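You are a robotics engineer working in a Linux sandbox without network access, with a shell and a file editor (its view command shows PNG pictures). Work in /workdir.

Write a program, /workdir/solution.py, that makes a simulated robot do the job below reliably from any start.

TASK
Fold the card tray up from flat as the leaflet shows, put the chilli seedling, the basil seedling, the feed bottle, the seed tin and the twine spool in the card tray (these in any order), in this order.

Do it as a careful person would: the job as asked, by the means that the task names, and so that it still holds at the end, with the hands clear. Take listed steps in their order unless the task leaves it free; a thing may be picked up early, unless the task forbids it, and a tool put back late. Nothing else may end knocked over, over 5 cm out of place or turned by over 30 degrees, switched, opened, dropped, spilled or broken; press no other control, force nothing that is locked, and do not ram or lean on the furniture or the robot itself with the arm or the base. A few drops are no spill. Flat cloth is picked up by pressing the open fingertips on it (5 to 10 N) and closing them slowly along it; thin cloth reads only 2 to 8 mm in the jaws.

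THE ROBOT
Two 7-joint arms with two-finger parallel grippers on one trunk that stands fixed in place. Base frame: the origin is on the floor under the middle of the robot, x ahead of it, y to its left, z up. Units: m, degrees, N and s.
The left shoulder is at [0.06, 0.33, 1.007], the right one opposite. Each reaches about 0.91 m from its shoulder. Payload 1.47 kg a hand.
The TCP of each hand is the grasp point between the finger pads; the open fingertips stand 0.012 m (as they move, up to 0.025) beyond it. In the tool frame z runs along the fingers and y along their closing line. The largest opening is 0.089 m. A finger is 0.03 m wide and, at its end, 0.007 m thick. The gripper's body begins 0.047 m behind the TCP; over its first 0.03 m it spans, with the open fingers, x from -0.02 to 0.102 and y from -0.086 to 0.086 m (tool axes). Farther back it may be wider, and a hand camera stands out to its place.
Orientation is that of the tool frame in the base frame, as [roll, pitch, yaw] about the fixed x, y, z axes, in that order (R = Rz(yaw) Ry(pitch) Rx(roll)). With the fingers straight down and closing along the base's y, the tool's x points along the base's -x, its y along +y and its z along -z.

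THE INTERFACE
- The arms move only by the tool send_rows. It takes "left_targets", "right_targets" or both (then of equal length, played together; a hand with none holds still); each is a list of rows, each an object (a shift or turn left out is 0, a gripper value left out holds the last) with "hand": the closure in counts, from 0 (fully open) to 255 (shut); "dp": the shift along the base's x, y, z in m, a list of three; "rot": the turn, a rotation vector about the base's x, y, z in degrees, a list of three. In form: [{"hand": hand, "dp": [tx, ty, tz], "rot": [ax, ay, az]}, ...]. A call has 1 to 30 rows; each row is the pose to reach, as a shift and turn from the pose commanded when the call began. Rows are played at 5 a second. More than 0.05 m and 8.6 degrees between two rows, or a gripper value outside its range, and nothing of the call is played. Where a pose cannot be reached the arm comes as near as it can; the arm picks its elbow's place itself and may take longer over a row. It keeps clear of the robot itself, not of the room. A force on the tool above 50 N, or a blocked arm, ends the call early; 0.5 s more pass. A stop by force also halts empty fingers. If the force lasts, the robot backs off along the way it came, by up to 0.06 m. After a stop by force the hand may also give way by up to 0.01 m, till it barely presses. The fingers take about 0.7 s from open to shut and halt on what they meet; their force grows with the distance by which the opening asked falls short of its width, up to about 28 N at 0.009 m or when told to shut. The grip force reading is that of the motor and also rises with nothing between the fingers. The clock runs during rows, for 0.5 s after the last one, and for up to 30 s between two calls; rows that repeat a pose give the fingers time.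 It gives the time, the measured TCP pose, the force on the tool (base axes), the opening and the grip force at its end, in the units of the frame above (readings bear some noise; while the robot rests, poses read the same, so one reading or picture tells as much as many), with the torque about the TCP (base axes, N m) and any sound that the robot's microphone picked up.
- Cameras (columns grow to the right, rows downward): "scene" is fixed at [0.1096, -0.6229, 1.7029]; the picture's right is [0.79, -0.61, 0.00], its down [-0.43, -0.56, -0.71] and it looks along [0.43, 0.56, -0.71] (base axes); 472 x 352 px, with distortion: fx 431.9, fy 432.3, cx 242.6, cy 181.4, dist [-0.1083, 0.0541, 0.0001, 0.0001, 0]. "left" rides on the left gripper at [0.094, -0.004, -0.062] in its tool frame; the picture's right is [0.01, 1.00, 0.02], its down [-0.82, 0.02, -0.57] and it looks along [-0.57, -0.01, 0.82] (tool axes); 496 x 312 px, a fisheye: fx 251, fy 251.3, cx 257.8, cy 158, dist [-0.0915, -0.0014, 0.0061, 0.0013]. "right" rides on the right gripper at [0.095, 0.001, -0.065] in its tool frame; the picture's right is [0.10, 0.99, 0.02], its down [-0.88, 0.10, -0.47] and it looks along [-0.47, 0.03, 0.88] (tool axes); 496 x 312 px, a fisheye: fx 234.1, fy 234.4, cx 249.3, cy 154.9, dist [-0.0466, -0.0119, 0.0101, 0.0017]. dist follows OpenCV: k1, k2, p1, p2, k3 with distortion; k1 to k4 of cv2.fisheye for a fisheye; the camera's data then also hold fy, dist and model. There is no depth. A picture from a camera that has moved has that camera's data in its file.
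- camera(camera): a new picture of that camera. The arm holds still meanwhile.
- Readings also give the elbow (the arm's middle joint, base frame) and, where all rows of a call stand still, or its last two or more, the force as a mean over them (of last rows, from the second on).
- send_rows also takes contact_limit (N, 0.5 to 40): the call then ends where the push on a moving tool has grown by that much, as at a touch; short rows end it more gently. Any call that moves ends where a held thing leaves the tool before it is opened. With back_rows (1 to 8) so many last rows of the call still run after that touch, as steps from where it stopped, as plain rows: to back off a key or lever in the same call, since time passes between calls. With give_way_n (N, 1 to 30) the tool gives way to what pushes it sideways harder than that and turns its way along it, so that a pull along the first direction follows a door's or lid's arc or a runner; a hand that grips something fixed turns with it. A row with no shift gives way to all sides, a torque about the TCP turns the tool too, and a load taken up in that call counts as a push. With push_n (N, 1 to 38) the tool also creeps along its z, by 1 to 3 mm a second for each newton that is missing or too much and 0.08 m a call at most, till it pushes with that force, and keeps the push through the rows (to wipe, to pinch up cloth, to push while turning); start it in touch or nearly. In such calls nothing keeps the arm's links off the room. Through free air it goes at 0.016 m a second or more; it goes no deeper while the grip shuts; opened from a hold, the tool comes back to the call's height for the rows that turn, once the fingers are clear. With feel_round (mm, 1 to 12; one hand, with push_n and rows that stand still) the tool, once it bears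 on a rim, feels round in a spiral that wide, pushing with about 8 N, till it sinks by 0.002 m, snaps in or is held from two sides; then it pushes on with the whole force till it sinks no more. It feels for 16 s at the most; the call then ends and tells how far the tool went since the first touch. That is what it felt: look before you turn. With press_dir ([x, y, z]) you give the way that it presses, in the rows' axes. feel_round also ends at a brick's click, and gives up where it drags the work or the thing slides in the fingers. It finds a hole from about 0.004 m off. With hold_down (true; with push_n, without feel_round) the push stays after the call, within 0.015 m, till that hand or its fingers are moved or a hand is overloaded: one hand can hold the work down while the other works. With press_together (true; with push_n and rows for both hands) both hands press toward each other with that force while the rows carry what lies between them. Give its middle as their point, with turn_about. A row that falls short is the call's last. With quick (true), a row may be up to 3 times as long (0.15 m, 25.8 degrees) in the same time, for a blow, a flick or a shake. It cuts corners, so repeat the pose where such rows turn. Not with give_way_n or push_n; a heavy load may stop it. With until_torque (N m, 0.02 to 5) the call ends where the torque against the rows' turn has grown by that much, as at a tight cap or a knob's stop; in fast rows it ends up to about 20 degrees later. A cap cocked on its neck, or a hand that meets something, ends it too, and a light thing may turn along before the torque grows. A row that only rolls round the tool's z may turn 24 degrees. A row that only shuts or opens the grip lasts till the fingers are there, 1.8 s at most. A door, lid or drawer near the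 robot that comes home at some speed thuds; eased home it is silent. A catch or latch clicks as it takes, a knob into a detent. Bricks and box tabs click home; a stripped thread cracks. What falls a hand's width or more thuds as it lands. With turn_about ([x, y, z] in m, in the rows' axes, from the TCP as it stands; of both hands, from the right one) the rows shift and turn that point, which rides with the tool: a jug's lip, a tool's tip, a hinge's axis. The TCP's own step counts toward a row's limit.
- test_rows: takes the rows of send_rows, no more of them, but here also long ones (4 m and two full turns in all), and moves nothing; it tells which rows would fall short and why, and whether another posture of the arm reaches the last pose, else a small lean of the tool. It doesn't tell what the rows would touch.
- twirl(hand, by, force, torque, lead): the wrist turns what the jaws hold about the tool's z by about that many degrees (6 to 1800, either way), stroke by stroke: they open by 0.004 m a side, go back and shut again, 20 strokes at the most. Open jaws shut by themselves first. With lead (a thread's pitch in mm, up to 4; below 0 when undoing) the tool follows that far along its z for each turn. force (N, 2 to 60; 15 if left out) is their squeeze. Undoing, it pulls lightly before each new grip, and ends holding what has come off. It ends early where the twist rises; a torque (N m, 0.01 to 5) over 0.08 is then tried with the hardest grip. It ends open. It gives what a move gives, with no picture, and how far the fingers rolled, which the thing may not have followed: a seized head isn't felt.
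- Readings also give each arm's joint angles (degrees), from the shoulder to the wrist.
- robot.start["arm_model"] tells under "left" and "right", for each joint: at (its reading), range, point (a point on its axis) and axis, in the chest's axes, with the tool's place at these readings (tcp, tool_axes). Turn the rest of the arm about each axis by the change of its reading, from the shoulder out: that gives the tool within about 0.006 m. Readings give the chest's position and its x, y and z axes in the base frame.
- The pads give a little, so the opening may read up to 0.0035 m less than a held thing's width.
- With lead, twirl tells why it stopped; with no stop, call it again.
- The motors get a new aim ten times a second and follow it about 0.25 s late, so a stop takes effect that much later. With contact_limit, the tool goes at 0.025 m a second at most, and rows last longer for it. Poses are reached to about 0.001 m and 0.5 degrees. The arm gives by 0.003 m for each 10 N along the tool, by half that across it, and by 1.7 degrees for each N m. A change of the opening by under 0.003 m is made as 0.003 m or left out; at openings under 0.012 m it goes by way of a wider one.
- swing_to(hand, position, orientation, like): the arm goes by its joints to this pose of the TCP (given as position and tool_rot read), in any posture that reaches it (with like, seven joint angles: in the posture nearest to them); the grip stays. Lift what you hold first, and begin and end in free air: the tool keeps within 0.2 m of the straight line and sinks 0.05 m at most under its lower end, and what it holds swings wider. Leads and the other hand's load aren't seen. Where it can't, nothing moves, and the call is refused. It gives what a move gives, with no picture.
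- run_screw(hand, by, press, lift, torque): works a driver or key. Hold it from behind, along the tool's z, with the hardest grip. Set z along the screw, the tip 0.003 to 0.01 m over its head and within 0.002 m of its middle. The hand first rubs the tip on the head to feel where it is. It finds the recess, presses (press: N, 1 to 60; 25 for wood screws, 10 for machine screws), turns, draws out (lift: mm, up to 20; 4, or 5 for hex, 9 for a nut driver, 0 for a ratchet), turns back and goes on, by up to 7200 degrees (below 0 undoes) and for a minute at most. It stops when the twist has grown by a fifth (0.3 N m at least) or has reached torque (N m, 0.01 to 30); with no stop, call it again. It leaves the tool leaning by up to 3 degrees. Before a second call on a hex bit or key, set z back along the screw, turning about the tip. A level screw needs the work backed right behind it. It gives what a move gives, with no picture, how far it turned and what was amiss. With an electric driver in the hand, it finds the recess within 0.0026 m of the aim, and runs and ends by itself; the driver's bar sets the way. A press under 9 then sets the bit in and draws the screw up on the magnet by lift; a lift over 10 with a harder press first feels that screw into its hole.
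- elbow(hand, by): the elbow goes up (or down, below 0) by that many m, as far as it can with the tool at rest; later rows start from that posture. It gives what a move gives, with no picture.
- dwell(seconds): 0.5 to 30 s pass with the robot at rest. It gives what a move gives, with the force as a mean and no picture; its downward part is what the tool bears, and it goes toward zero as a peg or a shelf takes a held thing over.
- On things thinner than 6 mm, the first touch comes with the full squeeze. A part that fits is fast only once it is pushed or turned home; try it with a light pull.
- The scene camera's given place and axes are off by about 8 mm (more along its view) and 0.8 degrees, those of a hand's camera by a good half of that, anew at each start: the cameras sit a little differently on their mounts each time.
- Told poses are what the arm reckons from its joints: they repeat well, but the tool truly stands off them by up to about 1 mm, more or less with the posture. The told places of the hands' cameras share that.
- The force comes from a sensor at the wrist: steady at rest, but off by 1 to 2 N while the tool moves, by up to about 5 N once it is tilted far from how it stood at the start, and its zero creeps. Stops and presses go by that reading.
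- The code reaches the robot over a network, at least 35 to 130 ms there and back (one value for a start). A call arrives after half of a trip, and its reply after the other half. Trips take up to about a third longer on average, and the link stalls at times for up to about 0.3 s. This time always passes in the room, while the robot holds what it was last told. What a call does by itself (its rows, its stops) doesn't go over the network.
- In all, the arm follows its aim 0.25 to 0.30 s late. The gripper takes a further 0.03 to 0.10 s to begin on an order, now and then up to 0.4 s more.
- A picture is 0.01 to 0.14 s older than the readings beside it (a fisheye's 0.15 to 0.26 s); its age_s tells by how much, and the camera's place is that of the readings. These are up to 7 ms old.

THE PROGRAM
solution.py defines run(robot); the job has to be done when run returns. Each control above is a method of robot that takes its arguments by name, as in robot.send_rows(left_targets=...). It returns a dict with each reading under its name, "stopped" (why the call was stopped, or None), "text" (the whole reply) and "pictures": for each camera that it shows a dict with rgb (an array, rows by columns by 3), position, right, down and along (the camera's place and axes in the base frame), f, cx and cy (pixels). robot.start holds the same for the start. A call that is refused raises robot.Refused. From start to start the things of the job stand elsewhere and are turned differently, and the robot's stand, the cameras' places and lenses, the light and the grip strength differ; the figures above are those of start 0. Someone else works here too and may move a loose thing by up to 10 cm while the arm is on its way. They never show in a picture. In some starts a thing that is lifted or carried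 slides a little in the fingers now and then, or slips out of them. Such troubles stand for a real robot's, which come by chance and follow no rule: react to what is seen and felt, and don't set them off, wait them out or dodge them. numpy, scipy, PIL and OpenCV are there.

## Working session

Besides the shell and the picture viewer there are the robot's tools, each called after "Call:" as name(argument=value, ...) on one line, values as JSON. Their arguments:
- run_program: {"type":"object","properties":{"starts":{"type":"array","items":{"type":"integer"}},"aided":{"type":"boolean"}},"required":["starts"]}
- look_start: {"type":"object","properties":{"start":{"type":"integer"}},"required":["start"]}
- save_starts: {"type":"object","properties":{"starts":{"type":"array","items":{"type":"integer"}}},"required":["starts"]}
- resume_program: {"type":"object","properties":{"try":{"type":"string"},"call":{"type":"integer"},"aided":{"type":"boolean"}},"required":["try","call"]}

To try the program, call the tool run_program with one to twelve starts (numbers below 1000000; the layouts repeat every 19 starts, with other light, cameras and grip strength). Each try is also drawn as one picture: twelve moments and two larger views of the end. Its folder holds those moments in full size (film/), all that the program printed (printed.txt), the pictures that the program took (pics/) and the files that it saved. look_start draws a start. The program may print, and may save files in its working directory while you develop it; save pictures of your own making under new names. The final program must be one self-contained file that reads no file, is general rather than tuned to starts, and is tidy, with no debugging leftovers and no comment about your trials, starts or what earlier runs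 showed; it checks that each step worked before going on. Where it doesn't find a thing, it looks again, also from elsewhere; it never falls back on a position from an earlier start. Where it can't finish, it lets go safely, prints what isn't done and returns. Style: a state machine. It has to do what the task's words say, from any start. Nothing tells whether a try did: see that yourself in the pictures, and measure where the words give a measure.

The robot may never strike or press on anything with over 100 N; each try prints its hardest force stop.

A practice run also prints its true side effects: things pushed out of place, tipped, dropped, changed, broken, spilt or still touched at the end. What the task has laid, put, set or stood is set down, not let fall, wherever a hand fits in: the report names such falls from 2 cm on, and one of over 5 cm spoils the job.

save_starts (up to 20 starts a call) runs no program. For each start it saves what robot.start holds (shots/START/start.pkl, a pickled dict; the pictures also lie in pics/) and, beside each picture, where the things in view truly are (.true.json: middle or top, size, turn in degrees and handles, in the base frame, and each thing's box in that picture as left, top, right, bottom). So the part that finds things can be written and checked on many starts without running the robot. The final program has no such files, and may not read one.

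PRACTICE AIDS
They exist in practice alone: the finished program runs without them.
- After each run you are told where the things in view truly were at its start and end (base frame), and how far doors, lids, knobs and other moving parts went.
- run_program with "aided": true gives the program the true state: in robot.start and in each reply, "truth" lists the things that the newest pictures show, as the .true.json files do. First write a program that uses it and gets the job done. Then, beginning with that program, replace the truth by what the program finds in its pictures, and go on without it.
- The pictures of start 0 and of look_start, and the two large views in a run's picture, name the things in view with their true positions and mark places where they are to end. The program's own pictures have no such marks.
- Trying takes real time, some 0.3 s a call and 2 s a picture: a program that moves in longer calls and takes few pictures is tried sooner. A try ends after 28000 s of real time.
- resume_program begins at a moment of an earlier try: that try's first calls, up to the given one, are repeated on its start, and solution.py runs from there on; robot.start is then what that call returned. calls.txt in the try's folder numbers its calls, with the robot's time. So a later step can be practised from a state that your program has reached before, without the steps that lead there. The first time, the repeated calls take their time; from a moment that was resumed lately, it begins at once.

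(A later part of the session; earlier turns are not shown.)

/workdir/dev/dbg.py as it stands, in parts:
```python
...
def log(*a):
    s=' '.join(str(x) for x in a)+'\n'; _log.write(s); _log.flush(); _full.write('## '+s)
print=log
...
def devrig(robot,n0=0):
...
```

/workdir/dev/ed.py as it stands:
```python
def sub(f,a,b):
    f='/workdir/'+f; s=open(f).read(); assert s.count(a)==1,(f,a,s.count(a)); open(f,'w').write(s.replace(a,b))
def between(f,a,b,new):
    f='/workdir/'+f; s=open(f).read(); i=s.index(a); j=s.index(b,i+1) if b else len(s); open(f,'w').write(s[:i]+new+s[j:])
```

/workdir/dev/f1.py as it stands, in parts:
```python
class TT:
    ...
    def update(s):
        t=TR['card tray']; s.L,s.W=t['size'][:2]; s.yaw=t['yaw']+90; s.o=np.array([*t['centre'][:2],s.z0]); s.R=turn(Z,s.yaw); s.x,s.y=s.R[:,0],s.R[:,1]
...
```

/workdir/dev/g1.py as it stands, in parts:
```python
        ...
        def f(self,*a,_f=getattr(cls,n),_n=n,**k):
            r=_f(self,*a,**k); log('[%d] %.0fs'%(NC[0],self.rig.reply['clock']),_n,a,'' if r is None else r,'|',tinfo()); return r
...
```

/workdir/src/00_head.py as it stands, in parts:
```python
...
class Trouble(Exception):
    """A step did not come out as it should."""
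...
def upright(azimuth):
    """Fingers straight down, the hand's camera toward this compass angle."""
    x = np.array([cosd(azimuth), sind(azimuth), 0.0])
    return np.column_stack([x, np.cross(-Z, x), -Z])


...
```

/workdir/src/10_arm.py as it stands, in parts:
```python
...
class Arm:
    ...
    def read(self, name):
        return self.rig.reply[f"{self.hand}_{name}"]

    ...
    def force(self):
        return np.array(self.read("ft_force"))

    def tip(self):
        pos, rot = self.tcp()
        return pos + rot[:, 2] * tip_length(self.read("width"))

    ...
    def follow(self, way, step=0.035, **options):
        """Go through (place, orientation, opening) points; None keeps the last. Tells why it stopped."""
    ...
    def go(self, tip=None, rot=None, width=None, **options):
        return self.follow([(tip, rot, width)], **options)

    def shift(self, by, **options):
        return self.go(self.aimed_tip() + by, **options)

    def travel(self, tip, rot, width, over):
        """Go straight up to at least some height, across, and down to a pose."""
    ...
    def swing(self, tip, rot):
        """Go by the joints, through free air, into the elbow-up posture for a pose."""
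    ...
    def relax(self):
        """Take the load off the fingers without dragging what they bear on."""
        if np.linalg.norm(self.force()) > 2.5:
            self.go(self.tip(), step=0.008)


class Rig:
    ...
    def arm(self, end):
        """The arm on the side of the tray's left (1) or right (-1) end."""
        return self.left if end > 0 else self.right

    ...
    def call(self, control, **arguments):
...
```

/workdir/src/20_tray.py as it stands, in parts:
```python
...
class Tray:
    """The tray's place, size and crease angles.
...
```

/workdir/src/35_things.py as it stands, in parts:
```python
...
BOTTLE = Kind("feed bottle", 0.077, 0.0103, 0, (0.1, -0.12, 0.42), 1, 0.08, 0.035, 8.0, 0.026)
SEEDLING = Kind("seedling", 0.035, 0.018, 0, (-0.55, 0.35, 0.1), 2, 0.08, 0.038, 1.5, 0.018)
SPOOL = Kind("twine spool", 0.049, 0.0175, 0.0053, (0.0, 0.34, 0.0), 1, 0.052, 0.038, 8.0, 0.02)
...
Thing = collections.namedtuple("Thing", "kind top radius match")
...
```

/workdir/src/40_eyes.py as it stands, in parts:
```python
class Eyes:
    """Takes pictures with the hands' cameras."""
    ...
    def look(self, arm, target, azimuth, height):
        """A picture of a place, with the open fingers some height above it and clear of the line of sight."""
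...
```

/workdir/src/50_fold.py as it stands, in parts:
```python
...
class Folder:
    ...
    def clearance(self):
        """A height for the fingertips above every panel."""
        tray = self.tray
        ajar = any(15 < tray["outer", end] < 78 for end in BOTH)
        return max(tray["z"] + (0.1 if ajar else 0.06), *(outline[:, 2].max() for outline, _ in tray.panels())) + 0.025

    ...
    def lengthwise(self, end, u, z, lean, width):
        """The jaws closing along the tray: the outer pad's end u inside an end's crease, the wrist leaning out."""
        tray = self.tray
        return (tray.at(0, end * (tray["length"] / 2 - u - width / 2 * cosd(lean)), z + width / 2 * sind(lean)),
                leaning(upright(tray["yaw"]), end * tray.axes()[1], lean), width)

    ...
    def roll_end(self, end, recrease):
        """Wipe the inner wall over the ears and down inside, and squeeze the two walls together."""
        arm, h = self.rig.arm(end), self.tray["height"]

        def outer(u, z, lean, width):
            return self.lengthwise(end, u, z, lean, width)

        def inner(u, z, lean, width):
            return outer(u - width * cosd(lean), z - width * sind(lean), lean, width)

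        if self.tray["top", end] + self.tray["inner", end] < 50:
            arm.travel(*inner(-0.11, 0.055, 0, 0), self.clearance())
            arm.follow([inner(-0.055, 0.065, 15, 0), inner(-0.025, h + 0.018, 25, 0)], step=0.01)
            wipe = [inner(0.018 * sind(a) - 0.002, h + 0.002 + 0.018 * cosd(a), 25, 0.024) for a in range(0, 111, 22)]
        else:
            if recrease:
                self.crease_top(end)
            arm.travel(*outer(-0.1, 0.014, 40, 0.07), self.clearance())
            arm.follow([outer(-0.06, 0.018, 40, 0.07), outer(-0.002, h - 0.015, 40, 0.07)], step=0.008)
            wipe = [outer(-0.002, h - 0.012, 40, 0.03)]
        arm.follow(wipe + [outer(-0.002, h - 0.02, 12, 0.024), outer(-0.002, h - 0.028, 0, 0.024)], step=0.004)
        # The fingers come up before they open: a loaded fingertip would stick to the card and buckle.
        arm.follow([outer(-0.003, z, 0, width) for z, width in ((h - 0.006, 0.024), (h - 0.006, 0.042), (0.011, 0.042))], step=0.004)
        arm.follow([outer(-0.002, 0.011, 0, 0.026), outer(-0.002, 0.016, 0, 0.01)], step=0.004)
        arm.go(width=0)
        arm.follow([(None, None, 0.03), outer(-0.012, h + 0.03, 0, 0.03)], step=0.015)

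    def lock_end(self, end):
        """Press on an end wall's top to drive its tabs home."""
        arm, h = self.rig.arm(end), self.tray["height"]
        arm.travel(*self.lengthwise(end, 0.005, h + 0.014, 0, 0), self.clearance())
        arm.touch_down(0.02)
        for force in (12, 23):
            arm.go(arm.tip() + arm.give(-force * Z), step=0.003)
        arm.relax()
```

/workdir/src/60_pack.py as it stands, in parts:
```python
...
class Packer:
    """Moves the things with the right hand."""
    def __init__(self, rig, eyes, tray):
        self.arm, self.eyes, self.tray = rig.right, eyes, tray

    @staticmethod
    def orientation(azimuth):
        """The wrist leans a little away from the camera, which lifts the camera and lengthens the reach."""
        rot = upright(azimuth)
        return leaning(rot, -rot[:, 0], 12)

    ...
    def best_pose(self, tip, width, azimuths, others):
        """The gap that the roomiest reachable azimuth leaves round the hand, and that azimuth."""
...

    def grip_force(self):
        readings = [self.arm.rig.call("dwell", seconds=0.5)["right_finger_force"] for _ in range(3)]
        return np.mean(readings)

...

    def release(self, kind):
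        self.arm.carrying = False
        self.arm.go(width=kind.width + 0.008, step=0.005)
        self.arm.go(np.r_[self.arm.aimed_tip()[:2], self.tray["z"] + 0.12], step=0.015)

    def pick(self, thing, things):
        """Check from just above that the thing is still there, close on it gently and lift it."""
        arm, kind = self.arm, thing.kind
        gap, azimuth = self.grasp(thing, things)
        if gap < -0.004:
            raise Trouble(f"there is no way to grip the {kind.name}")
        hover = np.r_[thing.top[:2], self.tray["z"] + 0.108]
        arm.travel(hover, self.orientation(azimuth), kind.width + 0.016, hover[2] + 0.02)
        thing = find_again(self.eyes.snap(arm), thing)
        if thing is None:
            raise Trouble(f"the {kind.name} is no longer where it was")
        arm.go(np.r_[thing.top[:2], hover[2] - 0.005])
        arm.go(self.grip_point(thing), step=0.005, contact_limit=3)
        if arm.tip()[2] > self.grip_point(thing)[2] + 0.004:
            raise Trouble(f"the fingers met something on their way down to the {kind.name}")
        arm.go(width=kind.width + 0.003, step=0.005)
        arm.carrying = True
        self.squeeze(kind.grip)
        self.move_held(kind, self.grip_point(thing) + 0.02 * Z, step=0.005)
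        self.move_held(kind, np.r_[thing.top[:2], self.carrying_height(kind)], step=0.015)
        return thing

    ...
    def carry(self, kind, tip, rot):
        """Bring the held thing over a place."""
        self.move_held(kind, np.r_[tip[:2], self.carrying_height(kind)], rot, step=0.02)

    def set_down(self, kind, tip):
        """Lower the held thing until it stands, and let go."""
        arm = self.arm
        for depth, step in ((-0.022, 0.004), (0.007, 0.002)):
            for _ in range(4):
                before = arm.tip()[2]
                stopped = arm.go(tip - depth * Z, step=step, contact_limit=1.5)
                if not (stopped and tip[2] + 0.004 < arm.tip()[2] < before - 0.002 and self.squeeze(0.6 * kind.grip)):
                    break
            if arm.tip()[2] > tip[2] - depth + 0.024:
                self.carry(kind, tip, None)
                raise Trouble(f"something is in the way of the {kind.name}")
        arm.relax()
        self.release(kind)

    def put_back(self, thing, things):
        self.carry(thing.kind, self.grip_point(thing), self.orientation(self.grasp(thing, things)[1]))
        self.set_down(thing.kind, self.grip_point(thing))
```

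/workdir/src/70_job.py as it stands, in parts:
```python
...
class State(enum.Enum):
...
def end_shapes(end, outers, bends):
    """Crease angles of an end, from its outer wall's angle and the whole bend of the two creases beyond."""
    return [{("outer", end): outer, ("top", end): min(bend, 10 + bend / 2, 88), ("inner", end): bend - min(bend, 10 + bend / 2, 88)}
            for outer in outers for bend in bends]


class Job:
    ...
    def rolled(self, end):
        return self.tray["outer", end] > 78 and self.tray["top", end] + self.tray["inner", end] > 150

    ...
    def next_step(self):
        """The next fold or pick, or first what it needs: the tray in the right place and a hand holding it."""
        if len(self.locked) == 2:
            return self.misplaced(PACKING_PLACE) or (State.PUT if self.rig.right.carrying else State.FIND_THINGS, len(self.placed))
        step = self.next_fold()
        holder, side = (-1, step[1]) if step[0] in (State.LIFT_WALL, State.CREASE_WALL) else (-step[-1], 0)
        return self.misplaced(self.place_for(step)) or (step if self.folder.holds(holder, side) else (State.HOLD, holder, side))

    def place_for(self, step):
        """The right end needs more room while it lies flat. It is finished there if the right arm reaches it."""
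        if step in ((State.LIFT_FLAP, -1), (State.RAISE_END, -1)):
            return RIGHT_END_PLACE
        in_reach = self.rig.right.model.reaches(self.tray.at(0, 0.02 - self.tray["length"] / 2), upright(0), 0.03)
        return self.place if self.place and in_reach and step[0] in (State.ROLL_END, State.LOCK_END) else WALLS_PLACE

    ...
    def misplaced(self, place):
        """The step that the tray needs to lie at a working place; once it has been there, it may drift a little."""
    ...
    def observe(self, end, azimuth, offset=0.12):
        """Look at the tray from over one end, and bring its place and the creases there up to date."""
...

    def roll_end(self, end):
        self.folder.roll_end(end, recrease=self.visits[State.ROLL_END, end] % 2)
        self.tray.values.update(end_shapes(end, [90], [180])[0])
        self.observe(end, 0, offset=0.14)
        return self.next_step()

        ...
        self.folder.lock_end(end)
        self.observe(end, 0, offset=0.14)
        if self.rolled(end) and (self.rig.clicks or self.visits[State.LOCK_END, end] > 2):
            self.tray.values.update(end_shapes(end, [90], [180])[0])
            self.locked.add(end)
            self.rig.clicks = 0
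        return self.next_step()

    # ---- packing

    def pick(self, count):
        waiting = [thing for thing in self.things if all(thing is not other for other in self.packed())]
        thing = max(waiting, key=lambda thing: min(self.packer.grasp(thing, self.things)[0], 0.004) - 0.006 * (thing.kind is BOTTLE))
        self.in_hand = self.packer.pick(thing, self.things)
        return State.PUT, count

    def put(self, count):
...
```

```bash
cd /workdir && cat dev/x2.py; for r in runs/057*; do echo $r $(grep -E "pick.*seedling w" $r/log.txt | sed -E 's/.*seedling //' | tr '\n' ' '); done; dev/fl 057_start19000 646 656 | cut -c1-95;  dev/fl 057_start19000 703 713 | cut -c1-95; dev/fl 057_start19000 523 533 | cut -c1-95
```

```text
def run(robot):
  try:
    g=devrig(robot); arm=g.right; eyes=Eyes(g)
    arm.swing(np.array([0.42,-0.25,1.0]),upright(-90))
    eyes.look(arm,np.array([0.46,-0.13,0.75]),0,0.22)
    k=int(TR['basil seedling']['centre'][0]*1000+TR['basil seedling']['yaw'])%2
    for name,limit in (('basil seedling',4.0+2*k),('chilli seedling',7.0-2*k)):
        t=TR[name]; foot=t['foot_top_z'][0]; tip=np.r_[t['centre'][:2],foot+0.018]
        o=TR['chilli seedling' if name[0]=='b' else 'basil seedling']
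        others=[Thing(SEEDLING,np.r_[TR[n]['centre'][:2],TR[n]['foot_top_z'][1]-0.045],0.018,1) for n in ('chilli seedling','basil seedling','feed bottle','seed tin','twine spool') if n!=name]
        tr=Tray(foot-0.006); tr['y']=2; az=Packer(g,eyes,tr).best_pose(tip,0.054,range(-90,91,10),others)
        arm.travel(tip+0.09*Z,Packer.orientation(az[1]),0.054,tip[2]+0.11)
        arm.go(tip,step=0.005,contact_limit=3); arm.go(width=0.041,step=0.005); out=[]
        while arm.read('finger_force')<limit and arm.opening>0.018:
            arm.follow([(None,None,arm.opening-0.0034),(None,None,None)]); g.call('dwell',seconds=0.5)
            out.append('%.1f/%.1f:%.1f'%(arm.opening*1e3,arm.read('width')*1e3,arm.read('finger_force')))
        g.call('dwell',seconds=15)
        arm.go(width=0.05,step=0.005); arm.shift(0.11*Z,step=0.015)
        log(name[:5],t['size'],'gap%.3f'%az[0],*out)
  except Exception: log(traceback.format_exc())
runs/057_start114007 w0.0308 1.5N w0.0308 1.7N
runs/057_start133008 w0.0315 1.7N w0.0312 2.6N
runs/057_start152010 w0.0284 3.9N w0.0314 1.3N
runs/057_start171011 w0.0311 1.9N w0.0314 1.7N
runs/057_start19000 w0.0309 3.0N w0.0340 1.8N
runs/057_start190012 w0.0320 1.7N w0.0316 2.6N
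runs/057_start38001 w0.0316 2.9N w0.0316 2.5N
runs/057_start57002 w0.0311 1.9N w0.0311 1.8N
runs/057_start76005 w0.0335 1.6N w0.0333 2.9N
runs/057_start95006 w0.0316 2.4N w0.0538 0.2N w0.0316 3.3N
646 right t=1242.5 p[0.5445 0.1819 0.8631] F[0.1, 1.1, -1.1] w0.034 g1.6 | bw=89 fw=89 lbe=90 l
647 dwell right t=1243.5 p[0.5443 0.1819 0.8633] F[-0.3, 1.1, -1.2] w0.034 g2.1 | bw=89 fw=89 l
648 dwell right t=1244.5 p[0.5444 0.1819 0.8633] F[-0.3, 1.1, -1.1] w0.034 g1.5 | bw=89 fw=89 l
649 dwell right t=1245.6 p[0.5444 0.1819 0.8633] F[-0.3, 1.0, -1.2] w0.034 g1.8 | bw=89 fw=89 l
650 dwell right t=1246.6 p[0.5444 0.1819 0.8633] F[-0.3, 1.0, -1.2] w0.034 g1.6 | bw=89 fw=89 l
652 right t=1251.5 p[0.5449 0.1819 0.7826] F[-0.1, 1.0, -1.2] w0.034 g1.1 | bw=89 fw=89 lbe=90 
653 right t=1254.7 p[0.5449 0.1823 0.7607] F[0.0, 0.9, -0.9] w0.034 g2.1 | bw=89 fw=89 lbe=90 l
654 right t=1255.9 p[0.5447 0.1823 0.7612] F[0.1, 1.2, -0.8] w0.046 g0.0 | bw=89 fw=89 lbe=90 l
655 right t=1257.9 p[0.5441 0.1824 0.8597] F[-0.1, 1.1, -0.6] w0.046 g0.0 | bw=89 fw=89 lbe=90 
656 right t=1261.0 p[0.585  0.0706 0.9507] F[0.1, 1.3, -0.8] w0.0888 g0.1 | bw=89 fw=89 lbe=90 
703 right t=1333.8 p[0.5596 0.121  0.8711] F[0.2, 1.2, -1.4] w0.0323 g14.3 | bw=89 fw=89 lbe=90
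704 dwell right t=1334.8 p[0.5593 0.1209 0.8713] F[0.1, 1.2, -1.4] w0.0323 g14.7 | bw=89 fw=89 
705 dwell right t=1336.0 p[0.5593 0.1209 0.8713] F[0.1, 1.1, -1.4] w0.0323 g14.1 | bw=89 fw=89 
706 dwell right t=1337.0 p[0.5593 0.1209 0.8713] F[0.1, 1.1, -1.4] w0.0323 g14.2 | bw=89 fw=89 
707 dwell right t=1338.0 p[0.5593 0.1209 0.8713] F[0.1, 1.2, -1.5] w0.0323 g14.5 | bw=89 fw=89 
709 right t=1342.7 p[0.559  0.1213 0.7917] F[0.2, 1.3, -1.4] w0.0323 g13.9 | bw=89 fw=89 lbe=90
710 right t=1346.1 p[0.5593 0.1214 0.7691] F[0.3, 1.3, -0.8] w0.0323 g14.5 | bw=89 fw=89 lbe=90
711 right t=1347.7 p[0.5591 0.1213 0.7688] F[0.3, 1.3, -1.1] w0.0433 g0.1 | bw=89 fw=89 lbe=90 
712 right t=1349.8 p[0.559  0.1209 0.8597] F[0.2, 1.5, -1.0] w0.0433 g0.0 | bw=89 fw=89 lbe=90 
713 right t=1354.9 p[0.5853 0.0713 0.9495] F[0.3, 1.2, -1.2] w0.0884 g0.1 | bw=89 fw=89 lbe=90 
523 right t=1043.1 p[0.6053 0.1634 0.8634] F[0.6, 1.0, -1.1] w0.0309 g3.2 | bw=89 fw=89 lbe=90 
524 dwell right t=1044.2 p[0.6052 0.1634 0.8633] F[0.7, 1.0, -1.0] w0.0309 g2.6 | bw=89 fw=89 l
525 dwell right t=1045.2 p[0.6052 0.1634 0.8633] F[0.6, 1.0, -1.0] w0.0309 g2.7 | bw=89 fw=89 l
526 dwell right t=1046.3 p[0.6052 0.1634 0.8633] F[0.6, 0.9, -1.0] w0.0309 g2.7 | bw=89 fw=89 l
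527 dwell right t=1047.3 p[0.6052 0.1634 0.8633] F[0.6, 0.9, -0.9] w0.0309 g2.6 | bw=89 fw=89 l
529 right t=1052.0 p[0.6057 0.163  0.7835] F[0.4, 1.2, -0.9] w0.0309 g2.4 | bw=89 fw=89 lbe=90 
530 right t=1055.4 p[0.6058 0.1625 0.7609] F[0.3, 0.9, -0.7] w0.0309 g2.8 | bw=89 fw=89 lbe=90 
531 right t=1056.8 p[0.6056 0.1626 0.7613] F[0.4, 1.0, -0.6] w0.046 g0.1 | bw=89 fw=89 lbe=90 l
532 right t=1058.9 p[0.6058 0.1629 0.8606] F[0.3, 0.8, -0.5] w0.046 g0.0 | bw=89 fw=89 lbe=90 l
533 right t=1063.2 p[0.5848 0.0721 0.9504] F[0.3, 0.9, -0.7] w0.0888 g0.0 | bw=89 fw=89 lbe=90 
```

```bash
cd /workdir && cat > dev/x3.py <<'E'
def run(robot):
  try:
    g=devrig(robot); arm=g.right; eyes=Eyes(g)
    arm.swing(np.array([0.42,-0.25,1.0]),upright(-90))
    eyes.look(arm,np.array([0.5,-0.13,0.75]),0,0.22)
    for name,n in (('basil seedling',3),('chilli seedling',3)):
        t=TR[name]; foot=t['foot_top_z'][0]; tip=np.r_[t['centre'][:2],foot+0.018]
        others=[Thing(SEEDLING,np.r_[TR[m]['centre'][:2],TR[m]['foot_top_z'][1]-0.045],0.018,1) for m in ('chilli seedling','basil seedling','feed bottle','seed tin','twine spool') if m!=name]
        tr=Tray(foot-0.006); tr['y']=2; P=Packer(g,eyes,tr); az=P.best_pose(tip,0.054,range(-90,91,10),others)
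        arm.travel(tip+0.09*Z,Packer.orientation(az[1]),0.054,tip[2]+0.11)
        arm.go(tip,step=0.005,contact_limit=3); arm.go(width=0.041,step=0.005); out=[]; arm.carrying=True
        for i in range(n):
            arm.go(width=arm.opening-0.0034); w,f=arm.read('width'),arm.read('finger_force')
            out.append('%.1f(%.1f:%.1f) %.1f'%(arm.opening*1e3,w*1e3,f,np.mean([P.grip_force() for _ in range(3)])))
        g.call('dwell',seconds=25); arm.carrying=False
        arm.go(width=0.05,step=0.005); arm.shift(0.11*Z,step=0.015)
        log(name[:5],t['size'],'gap%.3f'%az[0],*out)
  except Exception: log(traceback.format_exc())
E
dev/mk dev/x3.py
```

```text
(no output)
```

Call:
run_program(starts=[19000], aided=true)

```text
start 19000: the program ran to its end; ended at 145 s after 76 calls; force stops 0; side effects: order chilli broken; picture: runs/058_start19000/film.png
truly, at the start (base frame, m): card tray middle [0.674, 0.213, 0.742], turned -115.0 degrees; chilli seedling middle [0.533, -0.104, 0.788], turned -71.0 degrees; card tray inside top [0.677, 0.211, 0.743], turned -115.0 degrees; basil seedling middle [0.546, -0.194, 0.788], turned -173.0 degrees; feed bottle middle [0.67, -0.108, 0.787], turned 93.0 degrees; seed tin middle [0.594, -0.126, 0.768], turned -28.0 degrees; twine spool middle [0.62, -0.2, 0.774], turned 152.0 degrees; card tray right front ear middle [0.532, 0.122, 0.742], turned to 0.0 degrees (shut 90.0, open 0.0); card tray front wall middle [0.59, 0.251, 0.742], turned to 0.0 degrees (shut 90.0, open 0.0); card tray right outer wall middle [0.614, 0.082, 0.742], turned to 0.0 degrees (shut 90.0, open 0.0); card tray right wall top middle [0.601, 0.054, 0.742], turned to 0.0 degrees (shut 90.0, open 0.0); card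 tray right inner wall middle [0.588, 0.026, 0.742], turned to 0.0 degrees (shut 90.0, open 0.0); card tray left front ear middle [0.65, 0.379, 0.742], turned to 0.0 degrees (shut 90.0, open 0.0); card tray right back ear middle [0.697, 0.046, 0.742], turned to 0.0 degrees (shut 90.0, open 0.0); card tray back wall middle [0.758, 0.174, 0.742], turned to 0.0 degrees (shut 90.0, open 0.0); card tray left outer wall middle [0.734, 0.343, 0.742], turned to 0.0 degrees (shut 90.0, open 0.0)
truly, at the end (base frame, m): card tray middle [0.674, 0.213, 0.742], turned -115.0 degrees; chilli seedling middle [0.533, -0.104, 0.788], turned -71.0 degrees; card tray inside top [0.677, 0.211, 0.743], turned -115.0 degrees; basil seedling middle [0.546, -0.194, 0.788], turned -174.0 degrees; feed bottle middle [0.67, -0.108, 0.787], turned 93.0 degrees; seed tin middle [0.594, -0.126, 0.768], turned -28.0 degrees; twine spool middle [0.62, -0.2, 0.774], turned 152.0 degrees; parts board middle [0.589, -0.152, 0.744], turned -93.0 degrees; card tray right inner wall middle [0.588, 0.026, 0.742], turned to 0.0 degrees (shut 90.0, open 0.0); card tray right wall top middle [0.601, 0.054, 0.742], turned to 0.0 degrees (shut 90.0, open 0.0); card tray right outer wall middle [0.614, 0.082, 0.742], turned to 0.0 degrees (shut 90.0, open 0.0); card tray right front ear middle [0.532, 0.122, 0.742], turned to 0.0 degrees (shut 90.0, open 0.0); card tray right back ear middle [0.697, 0.046, 0.742], turned to 0.0 degrees (shut 90.0, open 0.0); card tray front wall middle [0.59, 0.251, 0.742], turned to 0.0 degrees (shut 90.0, open 0.0); seed cloth middle [0.708, -0.395, 0.765], its own corners [[0.617, -0.352, 0.754], [0.682, -0.398, 0.741], [0.794, -0.435, 0.741], [0.711, -0.354, 0.779]],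 14% lying open; card tray left front ear middle [0.65, 0.379, 0.742], turned to 0.0 degrees (shut 90.0, open 0.0)
truly, parts that move: card tray right front ear turns from 90 (shut) to 0 (open) degrees: 0 at the start, 0 to 0 on the way, 0 at the end; card tray front wall turns from 90 (shut) to 0 (open) degrees: 0 at the start, 0 to 0 on the way, 0 at the end; card tray right outer wall turns from 90 (shut) to 0 (open) degrees: 0 at the start, 0 to 0 on the way, 0 at the end; card tray right wall top turns from 90 (shut) to 0 (open) degrees: 0 at the start, 0 to 0 on the way, 0 at the end; card tray right inner wall turns from 90 (shut) to 0 (open) degrees: 0 at the start, 0 to 0 on the way, 0 at the end; card tray left front ear turns from 90 (shut) to 0 (open) degrees: 0 at the start, 0 to 0 on the way, 0 at the end; card tray right back ear turns from 90 (shut) to 0 (open) degrees: 0 at the start, 0 to 0 on the way, 0 at the end; card tray back wall turns from 90 (shut) to 0 (open) degrees: 0 at the start, 0 to 0 on the way, 0 at the end
```

```bash
cd /workdir && dev/LL | grep -v "left the tool"
```

```text
15:40
basil [0.038, 0.039, 0.079] gap0.014 37.6(37.6:0.1) 0.1 34.2(34.0:7.2) 2.0 30.8(31.9:3.3) 1.9
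chill [0.038, 0.039, 0.079] gap0.013 37.6(37.6:0.3) 0.4 34.2(35.7:1.8) 1.4 30.8(32.8:4.0) 2.5
```

```bash
cd /workdir && cat > dev/x3.py <<'E'
def run(robot):
  try:
    g=devrig(robot); arm=g.right; eyes=Eyes(g)
    arm.swing(np.array([0.42,-0.25,1.0]),upright(-90))
    eyes.look(arm,np.array([0.5,-0.13,0.75]),0,0.22)
    for name in ('basil seedling','chilli seedling'):
        t=TR[name]; foot=t['foot_top_z'][0]; tip=np.r_[t['centre'][:2],foot+0.018]
        others=[Thing(SEEDLING,np.r_[TR[m]['centre'][:2],TR[m]['foot_top_z'][1]-0.045],0.018,1) for m in ('chilli seedling','basil seedling','feed bottle','seed tin','twine spool') if m!=name]
        tr=Tray(foot-0.006); tr['y']=2; P=Packer(g,eyes,tr); az=P.best_pose(tip,0.054,range(-90,91,10),others)
        arm.travel(tip+0.09*Z,Packer.orientation(az[1]),0.054,tip[2]+0.11)
        arm.go(tip,step=0.005,contact_limit=3); w=t['size'][0]+0.0015; arm.go(width=w,step=0.005); out=[]; arm.carrying=True; up=0
        while up<2 and w>0.028:
            w-=0.001; arm.go(width=w+0.0045); s=arm.go(width=w); f=[g.call('dwell',seconds=0.5)['right_finger_force'] for _ in range(6)]
            arm.go(tip+0.012*Z,step=0.004); g.call('dwell',seconds=8); dz=TR[name]['foot_top_z'][0]-foot; f2=P.grip_force()
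            arm.go(tip,step=0.004)
            out.append('%.1f%s %.1f(%.1f) dz%.0f %.1f|'%(w*1e3,'!' if s else '',np.mean(f),np.std(f),dz*1e3,f2)); up+=dz>0.009
        arm.carrying=False
        arm.go(width=0.05,step=0.005); arm.shift(0.11*Z,step=0.015)
        log(name[:5],t['size'][:2],*out)
  except Exception: log(traceback.format_exc())
E
dev/mk dev/x3.py
```

```text
(no output)
```

Call:
run_program(starts=[19000,152010], aided=true)

```text
start 19000: the program ran to its end; ended at 213 s after 126 calls; force stops 0; side effects: none; picture: runs/059_start19000/film.png
truly, at the start (base frame, m): card tray middle [0.674, 0.213, 0.742], turned -115.0 degrees; chilli seedling middle [0.533, -0.104, 0.788], turned -71.0 degrees; card tray inside top [0.677, 0.211, 0.743], turned -115.0 degrees; basil seedling middle [0.546, -0.194, 0.788], turned -173.0 degrees; feed bottle middle [0.67, -0.108, 0.787], turned 93.0 degrees; seed tin middle [0.594, -0.126, 0.768], turned -28.0 degrees; twine spool middle [0.62, -0.2, 0.774], turned 152.0 degrees; card tray right front ear middle [0.532, 0.122, 0.742], turned to 0.0 degrees (shut 90.0, open 0.0); card tray front wall middle [0.59, 0.251, 0.742], turned to 0.0 degrees (shut 90.0, open 0.0); card tray right outer wall middle [0.614, 0.082, 0.742], turned to 0.0 degrees (shut 90.0, open 0.0); card tray right wall top middle [0.601, 0.054, 0.742], turned to 0.0 degrees (shut 90.0, open 0.0); card tray right inner wall middle [0.588, 0.026, 0.742], turned to 0.0 degrees (shut 90.0, open 0.0); card tray left front ear middle [0.65, 0.379, 0.742], turned to 0.0 degrees (shut 90.0, open 0.0); card tray right back ear middle [0.697, 0.046, 0.742], turned to 0.0 degrees (shut 90.0, open 0.0); card tray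 back wall middle [0.758, 0.174, 0.742], turned to 0.0 degrees (shut 90.0, open 0.0); card tray left outer wall middle [0.734, 0.343, 0.742], turned to 0.0 degrees (shut 90.0, open 0.0)
truly, at the end (base frame, m): card tray middle [0.674, 0.213, 0.742], turned -115.0 degrees; chilli seedling middle [0.532, -0.103, 0.788], turned -77.0 degrees; card tray inside top [0.677, 0.211, 0.743], turned -115.0 degrees; basil seedling middle [0.546, -0.194, 0.788], turned -174.0 degrees; feed bottle middle [0.67, -0.109, 0.787], turned 93.0 degrees; seed tin middle [0.594, -0.126, 0.768], turned -28.0 degrees; twine spool middle [0.62, -0.2, 0.774], turned 152.0 degrees; parts board middle [0.589, -0.152, 0.744], turned -93.0 degrees; card tray right inner wall middle [0.588, 0.026, 0.742], turned to 0.0 degrees (shut 90.0, open 0.0); card tray right wall top middle [0.601, 0.054, 0.742], turned to 0.0 degrees (shut 90.0, open 0.0); card tray right outer wall middle [0.614, 0.082, 0.742], turned to 0.0 degrees (shut 90.0, open 0.0); card tray right front ear middle [0.532, 0.122, 0.742], turned to 0.0 degrees (shut 90.0, open 0.0); card tray right back ear middle [0.697, 0.046, 0.742], turned to 0.0 degrees (shut 90.0, open 0.0); card tray front wall middle [0.59, 0.251, 0.742], turned to 0.0 degrees (shut 90.0, open 0.0); seed cloth middle [0.708, -0.395, 0.765], its own corners [[0.617, -0.352, 0.754], [0.682, -0.398, 0.741], [0.794, -0.435, 0.741], [0.711, -0.354, 0.779]], 14% lying open; card tray left front ear middle [0.65, 0.379, 0.742], turned to 0.0 degrees (shut 90.0, open 0.0)
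truly, parts that move: card tray right front ear turns from 90 (shut) to 0 (open) degrees: 0 at the start, 0 to 0 on the way, 0 at the end; card tray front wall turns from 90 (shut) to 0 (open) degrees: 0 at the start, 0 to 0 on the way, 0 at the end; card tray right outer wall turns from 90 (shut) to 0 (open) degrees: 0 at the start, 0 to 0 on the way, 0 at the end; card tray right wall top turns from 90 (shut) to 0 (open) degrees: 0 at the start, 0 to 0 on the way, 0 at the end; card tray right inner wall turns from 90 (shut) to 0 (open) degrees: 0 at the start, 0 to 0 on the way, 0 at the end; card tray left front ear turns from 90 (shut) to 0 (open) degrees: 0 at the start, 0 to 0 on the way, 0 at the end; card tray right back ear turns from 90 (shut) to 0 (open) degrees: 0 at the start, 0 to 0 on the way, 0 at the end; card tray back wall turns from 90 (shut) to 0 (open) degrees: 0 at the start, 0 to 0 on the way, 0 at the end

start 152010: the program ran to its end; ended at 194 s after 112 calls; force stops 0; side effects: none; picture: runs/059_start152010/film.png
truly, at the start (base frame, m): card tray middle [0.405, 0.165, 0.741], turned -84.0 degrees; chilli seedling middle [0.342, -0.158, 0.783], turned -104.0 degrees; card tray inside top [0.409, 0.165, 0.743], turned -84.0 degrees; basil seedling middle [0.407, -0.219, 0.783], turned -70.0 degrees; feed bottle middle [0.479, -0.102, 0.785], turned 145.0 degrees; seed tin middle [0.433, -0.132, 0.769], turned -50.0 degrees; twine spool middle [0.489, -0.196, 0.773], turned -172.0 degrees; parts board middle [0.425, -0.165, 0.744], turned -76.0 degrees; card tray right inner wall middle [0.428, -0.042, 0.741], turned to 0.0 degrees (shut 90.0, open 0.0); seed cloth middle [0.624, -0.38, 0.764],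 its own corners [[0.525, -0.357, 0.754], [0.599, -0.387, 0.741], [0.716, -0.4, 0.741], [0.618, -0.339, 0.778]], 14% lying open; card tray front wall middle [0.308, 0.154, 0.741], turned to 0.0 degrees (shut 90.0, open 0.0); card tray right wall top middle [0.425, -0.012, 0.741], turned to 0.0 degrees (shut 90.0, open 0.0); card tray right outer wall middle [0.421, 0.018, 0.741], turned to 0.0 degrees (shut 90.0, open 0.0); card tray right front ear middle [0.326, 0.008, 0.741], turned to 0.0 degrees (shut 90.0, open 0.0); card tray back wall middle [0.501, 0.176, 0.741], turned to 0.0 degrees (shut 90.0, open 0.0); card tray left outer wall middle [0.388, 0.311, 0.741], turned to 0.0 degrees (shut 90.0, open 0.0)
truly, at the end (base frame, m): card tray middle [0.405, 0.165, 0.741], turned -84.0 degrees; chilli seedling middle [0.342, -0.158, 0.783], turned -103.0 degrees; card tray inside top [0.409, 0.165, 0.743], turned -84.0 degrees; basil seedling middle [0.407, -0.22, 0.783], turned -68.0 degrees; feed bottle middle [0.479, -0.102, 0.785], turned 145.0 degrees; seed tin middle [0.433, -0.132, 0.769], turned -50.0 degrees; twine spool middle [0.489, -0.196, 0.773], turned -172.0 degrees; parts board middle [0.425, -0.165, 0.744], turned -76.0 degrees; card tray right inner wall middle [0.428, -0.042, 0.741], turned to 0.0 degrees (shut 90.0, open 0.0); card tray right front ear middle [0.326, 0.008, 0.741], turned to 0.0 degrees (shut 90.0, open 0.0); card tray right wall top middle [0.425, -0.012, 0.741], turned to 0.0 degrees (shut 90.0, open 0.0); card tray right outer wall middle [0.421, 0.018, 0.741], turned to 0.0 degrees (shut 90.0, open 0.0); card tray right back ear middle [0.517, 0.029, 0.741], turned to 0.0 degrees (shut 90.0, open 0.0); card tray front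 wall middle [0.308, 0.154, 0.741], turned to 0.0 degrees (shut 90.0, open 0.0); card tray back wall middle [0.501, 0.176, 0.741], turned to 0.0 degrees (shut 90.0, open 0.0); card tray left outer wall middle [0.388, 0.311, 0.741], turned to 0.0 degrees (shut 90.0, open 0.0)
truly, parts that move: card tray right inner wall turns from 90 (shut) to 0 (open) degrees: 0 at the start, 0 to 0 on the way, 0 at the end; card tray front wall turns from 90 (shut) to 0 (open) degrees: 0 at the start, 0 to 0 on the way, 0 at the end; card tray right wall top turns from 90 (shut) to 0 (open) degrees: 0 at the start, 0 to 0 on the way, 0 at the end; card tray right outer wall turns from 90 (shut) to 0 (open) degrees: 0 at the start, 0 to 0 on the way, 0 at the end; card tray right front ear turns from 90 (shut) to 0 (open) degrees: 0 at the start, 0 to 0 on the way, 0 at the end; card tray back wall turns from 90 (shut) to 0 (open) degrees: 0 at the start, 0 to 0 on the way, 0 at the end; card tray left outer wall turns from 90 (shut) to 0 (open) degrees: 0 at the start, 0 to 0 on the way, 0 at the end; card tray right back ear turns from 90 (shut) to 0 (open) degrees: 0 at the start, 0 to 0 on the way, 0 at the end
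```

```bash
cd /workdir && cat runs/059*/log.txt | grep -v "left the tool"
```

```text
basil [0.034, 0.035] 34.5 0.1(0.1) dz0 0.1| 33.5 0.0(0.0) dz0 0.1| 32.5 1.0(0.2) dz12 0.7| 31.5 0.8(0.3) dz12 1.2|
chill [0.034, 0.035] 34.5 0.1(0.0) dz0 0.0| 33.5 0.6(0.3) dz13 0.5| 32.5 0.8(0.3) dz13 0.8|
basil [0.038, 0.039] 38.5 0.1(0.1) dz0 0.0| 37.5 0.1(0.0) dz0 0.1| 36.5 0.8(0.2) dz12 1.0| 35.5 0.8(0.3) dz12 1.0|
chill [0.038, 0.039] 38.5 0.1(0.1) dz0 0.3| 37.5 0.4(0.2) dz0 0.2| 36.5 1.1(0.2) dz12 1.2| 35.5! 0.8(0.2) dz12 0.8|
```

```bash
cd /workdir/dev && python3 - <<'E'
from ed import *
sub('src/50_fold.py','''        """Wipe the inner wall over the ears and down inside, and squeeze the two walls together."""''','''        """Wipe the inner wall over the ears and down inside."""''')
sub('src/50_fold.py','''        arm.follow([outer(-0.003, z, 0, width) for z, width in ((h - 0.006, 0.024), (h - 0.006, 0.042), (0.011, 0.042))], step=0.004)
        arm.follow([outer(-0.002, 0.011, 0, 0.026), outer(-0.002, 0.016, 0, 0.01)], step=0.004)
        arm.go(width=0)
        arm.follow([(None, None, 0.03), outer(-0.012, h + 0.03, 0, 0.03)], step=0.015)

    def lock_end(self, end):
        """Press on an end wall's top to drive its tabs home."""
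        arm, h = self.rig.arm(end), self.tray["height"]
''','''        arm.follow([outer(-0.003, h - 0.006, 0, width) for width in (0.024, 0.042)], step=0.004)
        self.pinch_end(end)

    def pinch_end(self, end):
        """From astride an end, squeeze its two walls together until the tabs stand over their slots.

        The tray jerks as the tabs snap past the floor, so the other hand stops pressing first.
        """
        arm, h = self.rig.arm(end), self.tray["height"]
        arm.go(*self.lengthwise(end, -0.003, 0.011, 0, 0.042), step=0.004)
        self.rig.arm(-end).relax()
        arm.follow([self.lengthwise(end, -0.002, 0.011, 0, 0.026), self.lengthwise(end, -0.002, 0.016, 0, 0.01)], step=0.004)
        arm.go(width=0)
        arm.follow([(None, None, 0.03), self.lengthwise(end, -0.012, h + 0.03, 0, 0.03)], step=0.015)

    def lock_end(self, end, pinch):
        """Press on an end wall's top to drive its tabs home."""
        arm, h = self.rig.arm(end), self.tray["height"]
        if pinch:
            arm.travel(*self.lengthwise(end, -0.005, h + 0.01, 0, 0.042), self.clearance())
            self.pinch_end(end)
''')
sub('src/70_job.py','''        holder, side = (-1, step[1])''','''        if step[0] is State.LOCK_END:
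            return self.misplaced(self.place_for(step)) or step
        holder, side = (-1, step[1])''')
sub('src/70_job.py','''    def roll_end(self, end):
''','''    def roll_end(self, end):
        self.rig.clicks = 0
''')
between('src/70_job.py','''    def lock_end(self, end):''','''    # ---- packing''','''    def lock_end(self, end):
        """An end is locked once both tabs have clicked. Without that it is pinched and pressed several times more."""
        tries = self.visits[State.LOCK_END, end]
        self.folder.lock_end(end, pinch=tries > 1)
        self.observe(end, 0, offset=0.14)
        if self.rolled(end) and tries + 2 * self.rig.clicks >= 4:
            if self.rig.clicks < 2:
                print(f"The {self.rig.arm(end).hand} end looks closed, but not both of its tabs were heard to click.")
            self.tray.values.update(end_shapes(end, [90], [180])[0])
            self.locked.add(end)
        return self.next_step()

''')
E
cat ed.py; sed -n '/def lock_end/,/def pick/p' ../src/70_job.py; cd ..; cat dev/t7.py; python3 dev/t7.py 057_start19000 715 718 721 601
```

```text
def sub(f,a,b):
    f='/workdir/'+f; s=open(f).read(); assert s.count(a)==1,(f,a,s.count(a)); open(f,'w').write(s.replace(a,b))
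def between(f,a,b,new):
    f='/workdir/'+f; s=open(f).read(); i=s.index(a); j=s.index(b,i+1) if b else len(s); open(f,'w').write(s[:i]+new+s[j:])
    def lock_end(self, end):
        """An end is locked once both tabs have clicked. Without that it is pinched and pressed several times more."""
        tries = self.visits[State.LOCK_END, end]
        self.folder.lock_end(end, pinch=tries > 1)
        self.observe(end, 0, offset=0.14)
        if self.rolled(end) and tries + 2 * self.rig.clicks >= 4:
            if self.rig.clicks < 2:
                print(f"The {self.rig.arm(end).hand} end looks closed, but not both of its tabs were heard to click.")
            self.tray.values.update(end_shapes(end, [90], [180])[0])
            self.locked.add(end)
        return self.next_step()

    # ---- packing

    def pick(self, count):
from S import *
run=sys.argv[1]; ns=pics(run)
ns=[min(ns,key=lambda n:abs(n-int(a))) for a in sys.argv[2:]]; print(ns)
mont([load(run,n).rgb.astype('u1') for n in ns],min(3,len(ns)))
[715, 718, 721, 601]
```

View /workdir/v/o.png

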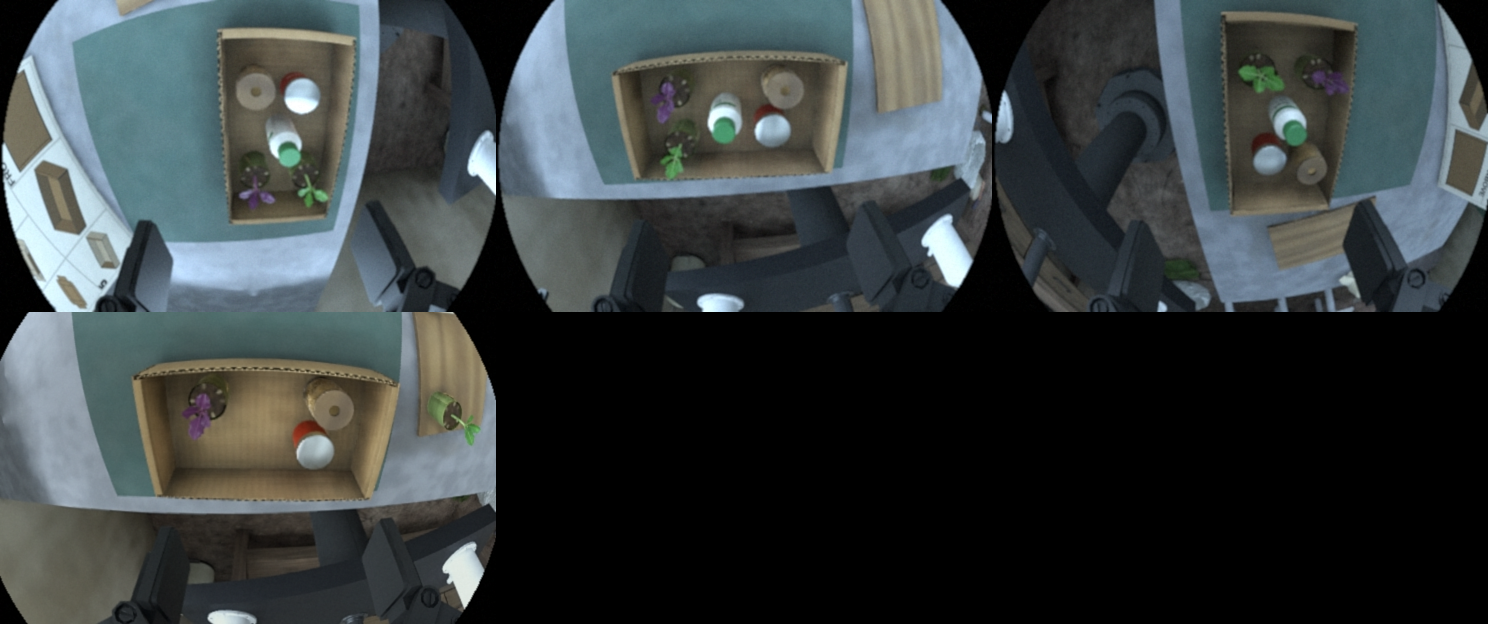

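```bash
cd /workdir/dev && python3 - <<'E'
from ed import *
sub('src/35_things.py','0.08, 0.038, 1.5, 0.018)','0.08, 0.038, 0.65, 0.018)')
sub('src/60_pack.py','''        self.arm, self.eyes, self.tray = rig.right, eyes, tray
''','''        self.arm, self.eyes, self.tray = rig.right, eyes, tray
        self.narrowest = 0.0
''')
between('src/60_pack.py','''    def grip_force(self):''','''    def release(self''','''    def feels(self, force):
        """Whether the jaws squeeze with this force. The reading is noisy, so a close call takes several."""
        readings = []
        while not readings or len(readings) < 6 and abs(np.mean(readings) - force) < 0.6 / math.sqrt(len(readings)):
            readings.append(self.arm.rig.call("dwell", seconds=0.5)["right_finger_force"])
        return np.mean(readings) > force

    def squeeze(self, kind, force):
        """Close the jaws by their smallest steps until they feel a force, for a thin pot stands very little."""
        while not self.feels(force):
            if self.arm.opening < self.narrowest:
                self.release(kind)
                raise Trouble(f"the {kind.name} is not in the jaws")
            self.arm.go(width=self.arm.opening - 0.0034)

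    def move_held(self, kind, tip, rot=None, **options):
        """Move a held thing, and feel whether it is still there whenever the arm stops. Tells whether it met something."""
        for _ in range(5):
            stopped = self.arm.go(tip, rot, **options)
            loose = "left the tool" in self.arm.rig.reply["text"]
            self.squeeze(kind, 0.5 * kind.grip)
            if not loose:
                return bool(stopped)
        raise Trouble(f"the arm keeps stopping with the {kind.name} in hand")

''')
sub('src/60_pack.py','''        arm.carrying = True
        self.squeeze(kind.grip)
''','''        arm.carrying, self.narrowest = True, 0.027
        self.squeeze(kind, kind.grip)
        self.narrowest = arm.opening - 0.002
''')
between('src/60_pack.py','''        arm = self.arm
        for depth, step in''','''    def put_back''','''        if not self.move_held(kind, tip + 0.022 * Z, step=0.004, contact_limit=1.5):
            self.move_held(kind, tip - 0.007 * Z, step=0.002, contact_limit=1.5)
        if self.arm.tip()[2] > tip[2] + 0.018:
            self.carry(kind, tip, None)
            raise Trouble(f"something is in the way of the {kind.name}")
        self.arm.relax()
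        self.release(kind)

''')
E
cd ..; grep -h -A1 "changed by as much" runs/057*/full.txt | grep -vE " w0.0 " | grep "changed by" | sed -E 's/q\[[^]]*\].*\["/ /' | cut -c1-110 | head -40
```

```text
423 send_rows right t=851.1 p[0.4632 0.0533 0.7683] F[0.7, -0.1, 0.1] w0.04 g16.6  stopped in row 14 (right ha
472 send_rows right t=938.8 p[0.3947 0.0516 0.7658] F[0.7, 0.0, 0.3] w0.04 g17.5  stopped in row 15 (right han
529 send_rows right t=1036.9 p[0.4603 0.1633 0.7659] F[0.6, 0.0, -0.2] w0.0308 g2.0  stopped in row 14 (right 
586 send_rows right t=1135.2 p[0.3922 0.1629 0.7626] F[0.8, -0.2, -1.0] w0.0308 g1.2  stopped in row 15 (right
639 send_rows right t=1225.8 p[0.4276 0.1113 0.7746] F[0.3, 0.1, -0.3] w0.0348 g11.2  stopped in row 14 (right
##   [266] right ['heard: click, click', "stopped in row 8 (right hand): the force on the tool changed by as m
462 send_rows right t=951.1 p[0.4818 0.0252 0.7524] F[-0.1, 0.3, -0.3] w0.0369 g16.6  stopped in row 15 (right
519 send_rows right t=1046.4 p[0.4711 0.1179 0.7491] F[0.1, 0.2, 0.0] w0.0315 g2.5  stopped in row 15 (right h
568 send_rows right t=1133.3 p[0.4028 0.0154 0.7527] F[0.1, 0.2, 0.2] w0.0393 g26.9  stopped in row 15 (right 
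625 send_rows right t=1230.0 p[0.3907 0.1081 0.7528] F[-0.4, 0.3, -0.3] w0.0312 g2.7  stopped in row 14 (right
682 send_rows right t=1325.2 p[0.4368 0.0699 0.7616] F[0.1, -0.1, 0.2] w0.0312 g8.4  stopped in row 14 (right 
##   [256] right ['heard: click, click', "stopped in row 9 (right hand): the force on the tool changed by as m
##   [330] left ['heard: click, click', "stopped in row 8 (left hand): the force on the tool changed by as muc
387 send_rows right t=777.7 p[0.4701 0.0353 0.7641] F[-0.3, 0.4, -0.4] w0.0409 g26.6  stopped in row 14 (right
444 send_rows right t=870.1 p[0.393  0.0359 0.7632] F[-0.1, 0.5, -0.1] w0.0343 g16.7  stopped in row 13 (right
505 send_rows right t=971.0 p[0.4686 0.1547 0.7569] F[-0.2, 0.3, -0.2] w0.0284 g4.0  stopped in row 15 (right 
562 send_rows right t=1067.0 p[0.3939 0.1559 0.7577] F[-0.3, 0.3, -0.2] w0.0314 g1.6  stopped in row 15 (right
619 send_rows right t=1161.4 p[0.4317 0.0984 0.7666] F[-0.4, 0.2, 0.2] w0.0327 g17.4  stopped in row 15 (right
##   [263] right ['heard: click, click', "stopped in row 8 (right hand): the force on the tool changed by as m
##   [338] left ['heard: click, click', "stopped in row 8 (left hand): the force on the tool changed by as muc
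404 send_rows right t=825.2 p[0.518  0.0487 0.7555] F[0.6, 0.7, -0.3] w0.0359 g20.3  stopped in row 15 (right 
461 send_rows right t=921.7 p[0.5411 0.1633 0.7512] F[0.2, 0.6, -0.8] w0.0311 g1.7  stopped in row 15 (right h
518 send_rows right t=1017.4 p[0.4547 0.0627 0.7573] F[0.5, 0.8, -0.4] w0.0374 g20.9  stopped in row 15 (right
575 send_rows right t=1113.5 p[0.4792 0.1776 0.7519] F[0.7, 0.9, -0.3] w0.0314 g1.0  stopped in row 15 (right 
628 send_rows right t=1203.9 p[0.4994 0.1166 0.7628] F[-0.1, 1.2, -0.1] w0.0355 g13.4  stopped in row 15 (righ
##   [275] right ['heard: click, click', "stopped in row 8 (right hand): the force on the tool changed by as m
##   [354] left ['heard: click, click', "stopped in row 9 (left hand): the force on the tool changed by as muc
473 send_rows right t=956.5 p[0.5727 0.056  0.7625] F[0.8, 0.9, -0.3] w0.038 g16.7  stopped in row 14 (right h
530 send_rows right t=1055.4 p[0.6058 0.1625 0.7609] F[0.3, 0.9, -0.7] w0.0309 g2.8  stopped in row 14 (right 
653 send_rows right t=1254.7 p[0.5449 0.1823 0.7607] F[0.0, 0.9, -0.9] w0.034 g2.1  stopped in row 13 (right h
710 send_rows right t=1346.1 p[0.5593 0.1214 0.7691] F[0.3, 1.3, -0.8] w0.0323 g14.5  stopped in row 14 (right
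##   [240] right ['heard: click, click', "stopped in row 7 (right hand): the force on the tool changed by as m
391 send_rows right t=788.2 p[0.469  0.0581 0.7545] F[-1.4, 0.3, 0.1] w0.036 g16.1  stopped in row 15 (right h
448 send_rows right t=885.1 p[0.4622 0.1732 0.7541] F[-1.0, 0.1, -0.4] w0.032 g2.3  stopped in row 14 (right h
501 send_rows right t=977.6 p[0.4049 0.0542 0.7557] F[-0.8, 0.2, -0.1] w0.0372 g15.5  stopped in row 15 (right
558 send_rows right t=1076.1 p[0.3996 0.1711 0.7547] F[-1.2, 0.4, -0.3] w0.0316 g2.3  stopped in row 14 (right
615 send_rows right t=1171.9 p[0.4337 0.1171 0.7632] F[-1.9, 0.5, -0.3] w0.0336 g14.9  stopped in row 14 (righ
##   [276] right ['heard: click, click', "stopped in row 8 (right hand): the force on the tool changed by as m
##   [351] left ['heard: click, click', "stopped in row 8 (left hand): the force on the tool changed by as muc
416 send_rows right t=851.6 p[0.5363 0.0441 0.7611] F[-0.5, 0.5, -0.4] w0.0371 g16.8  stopped in row 14 (right
```

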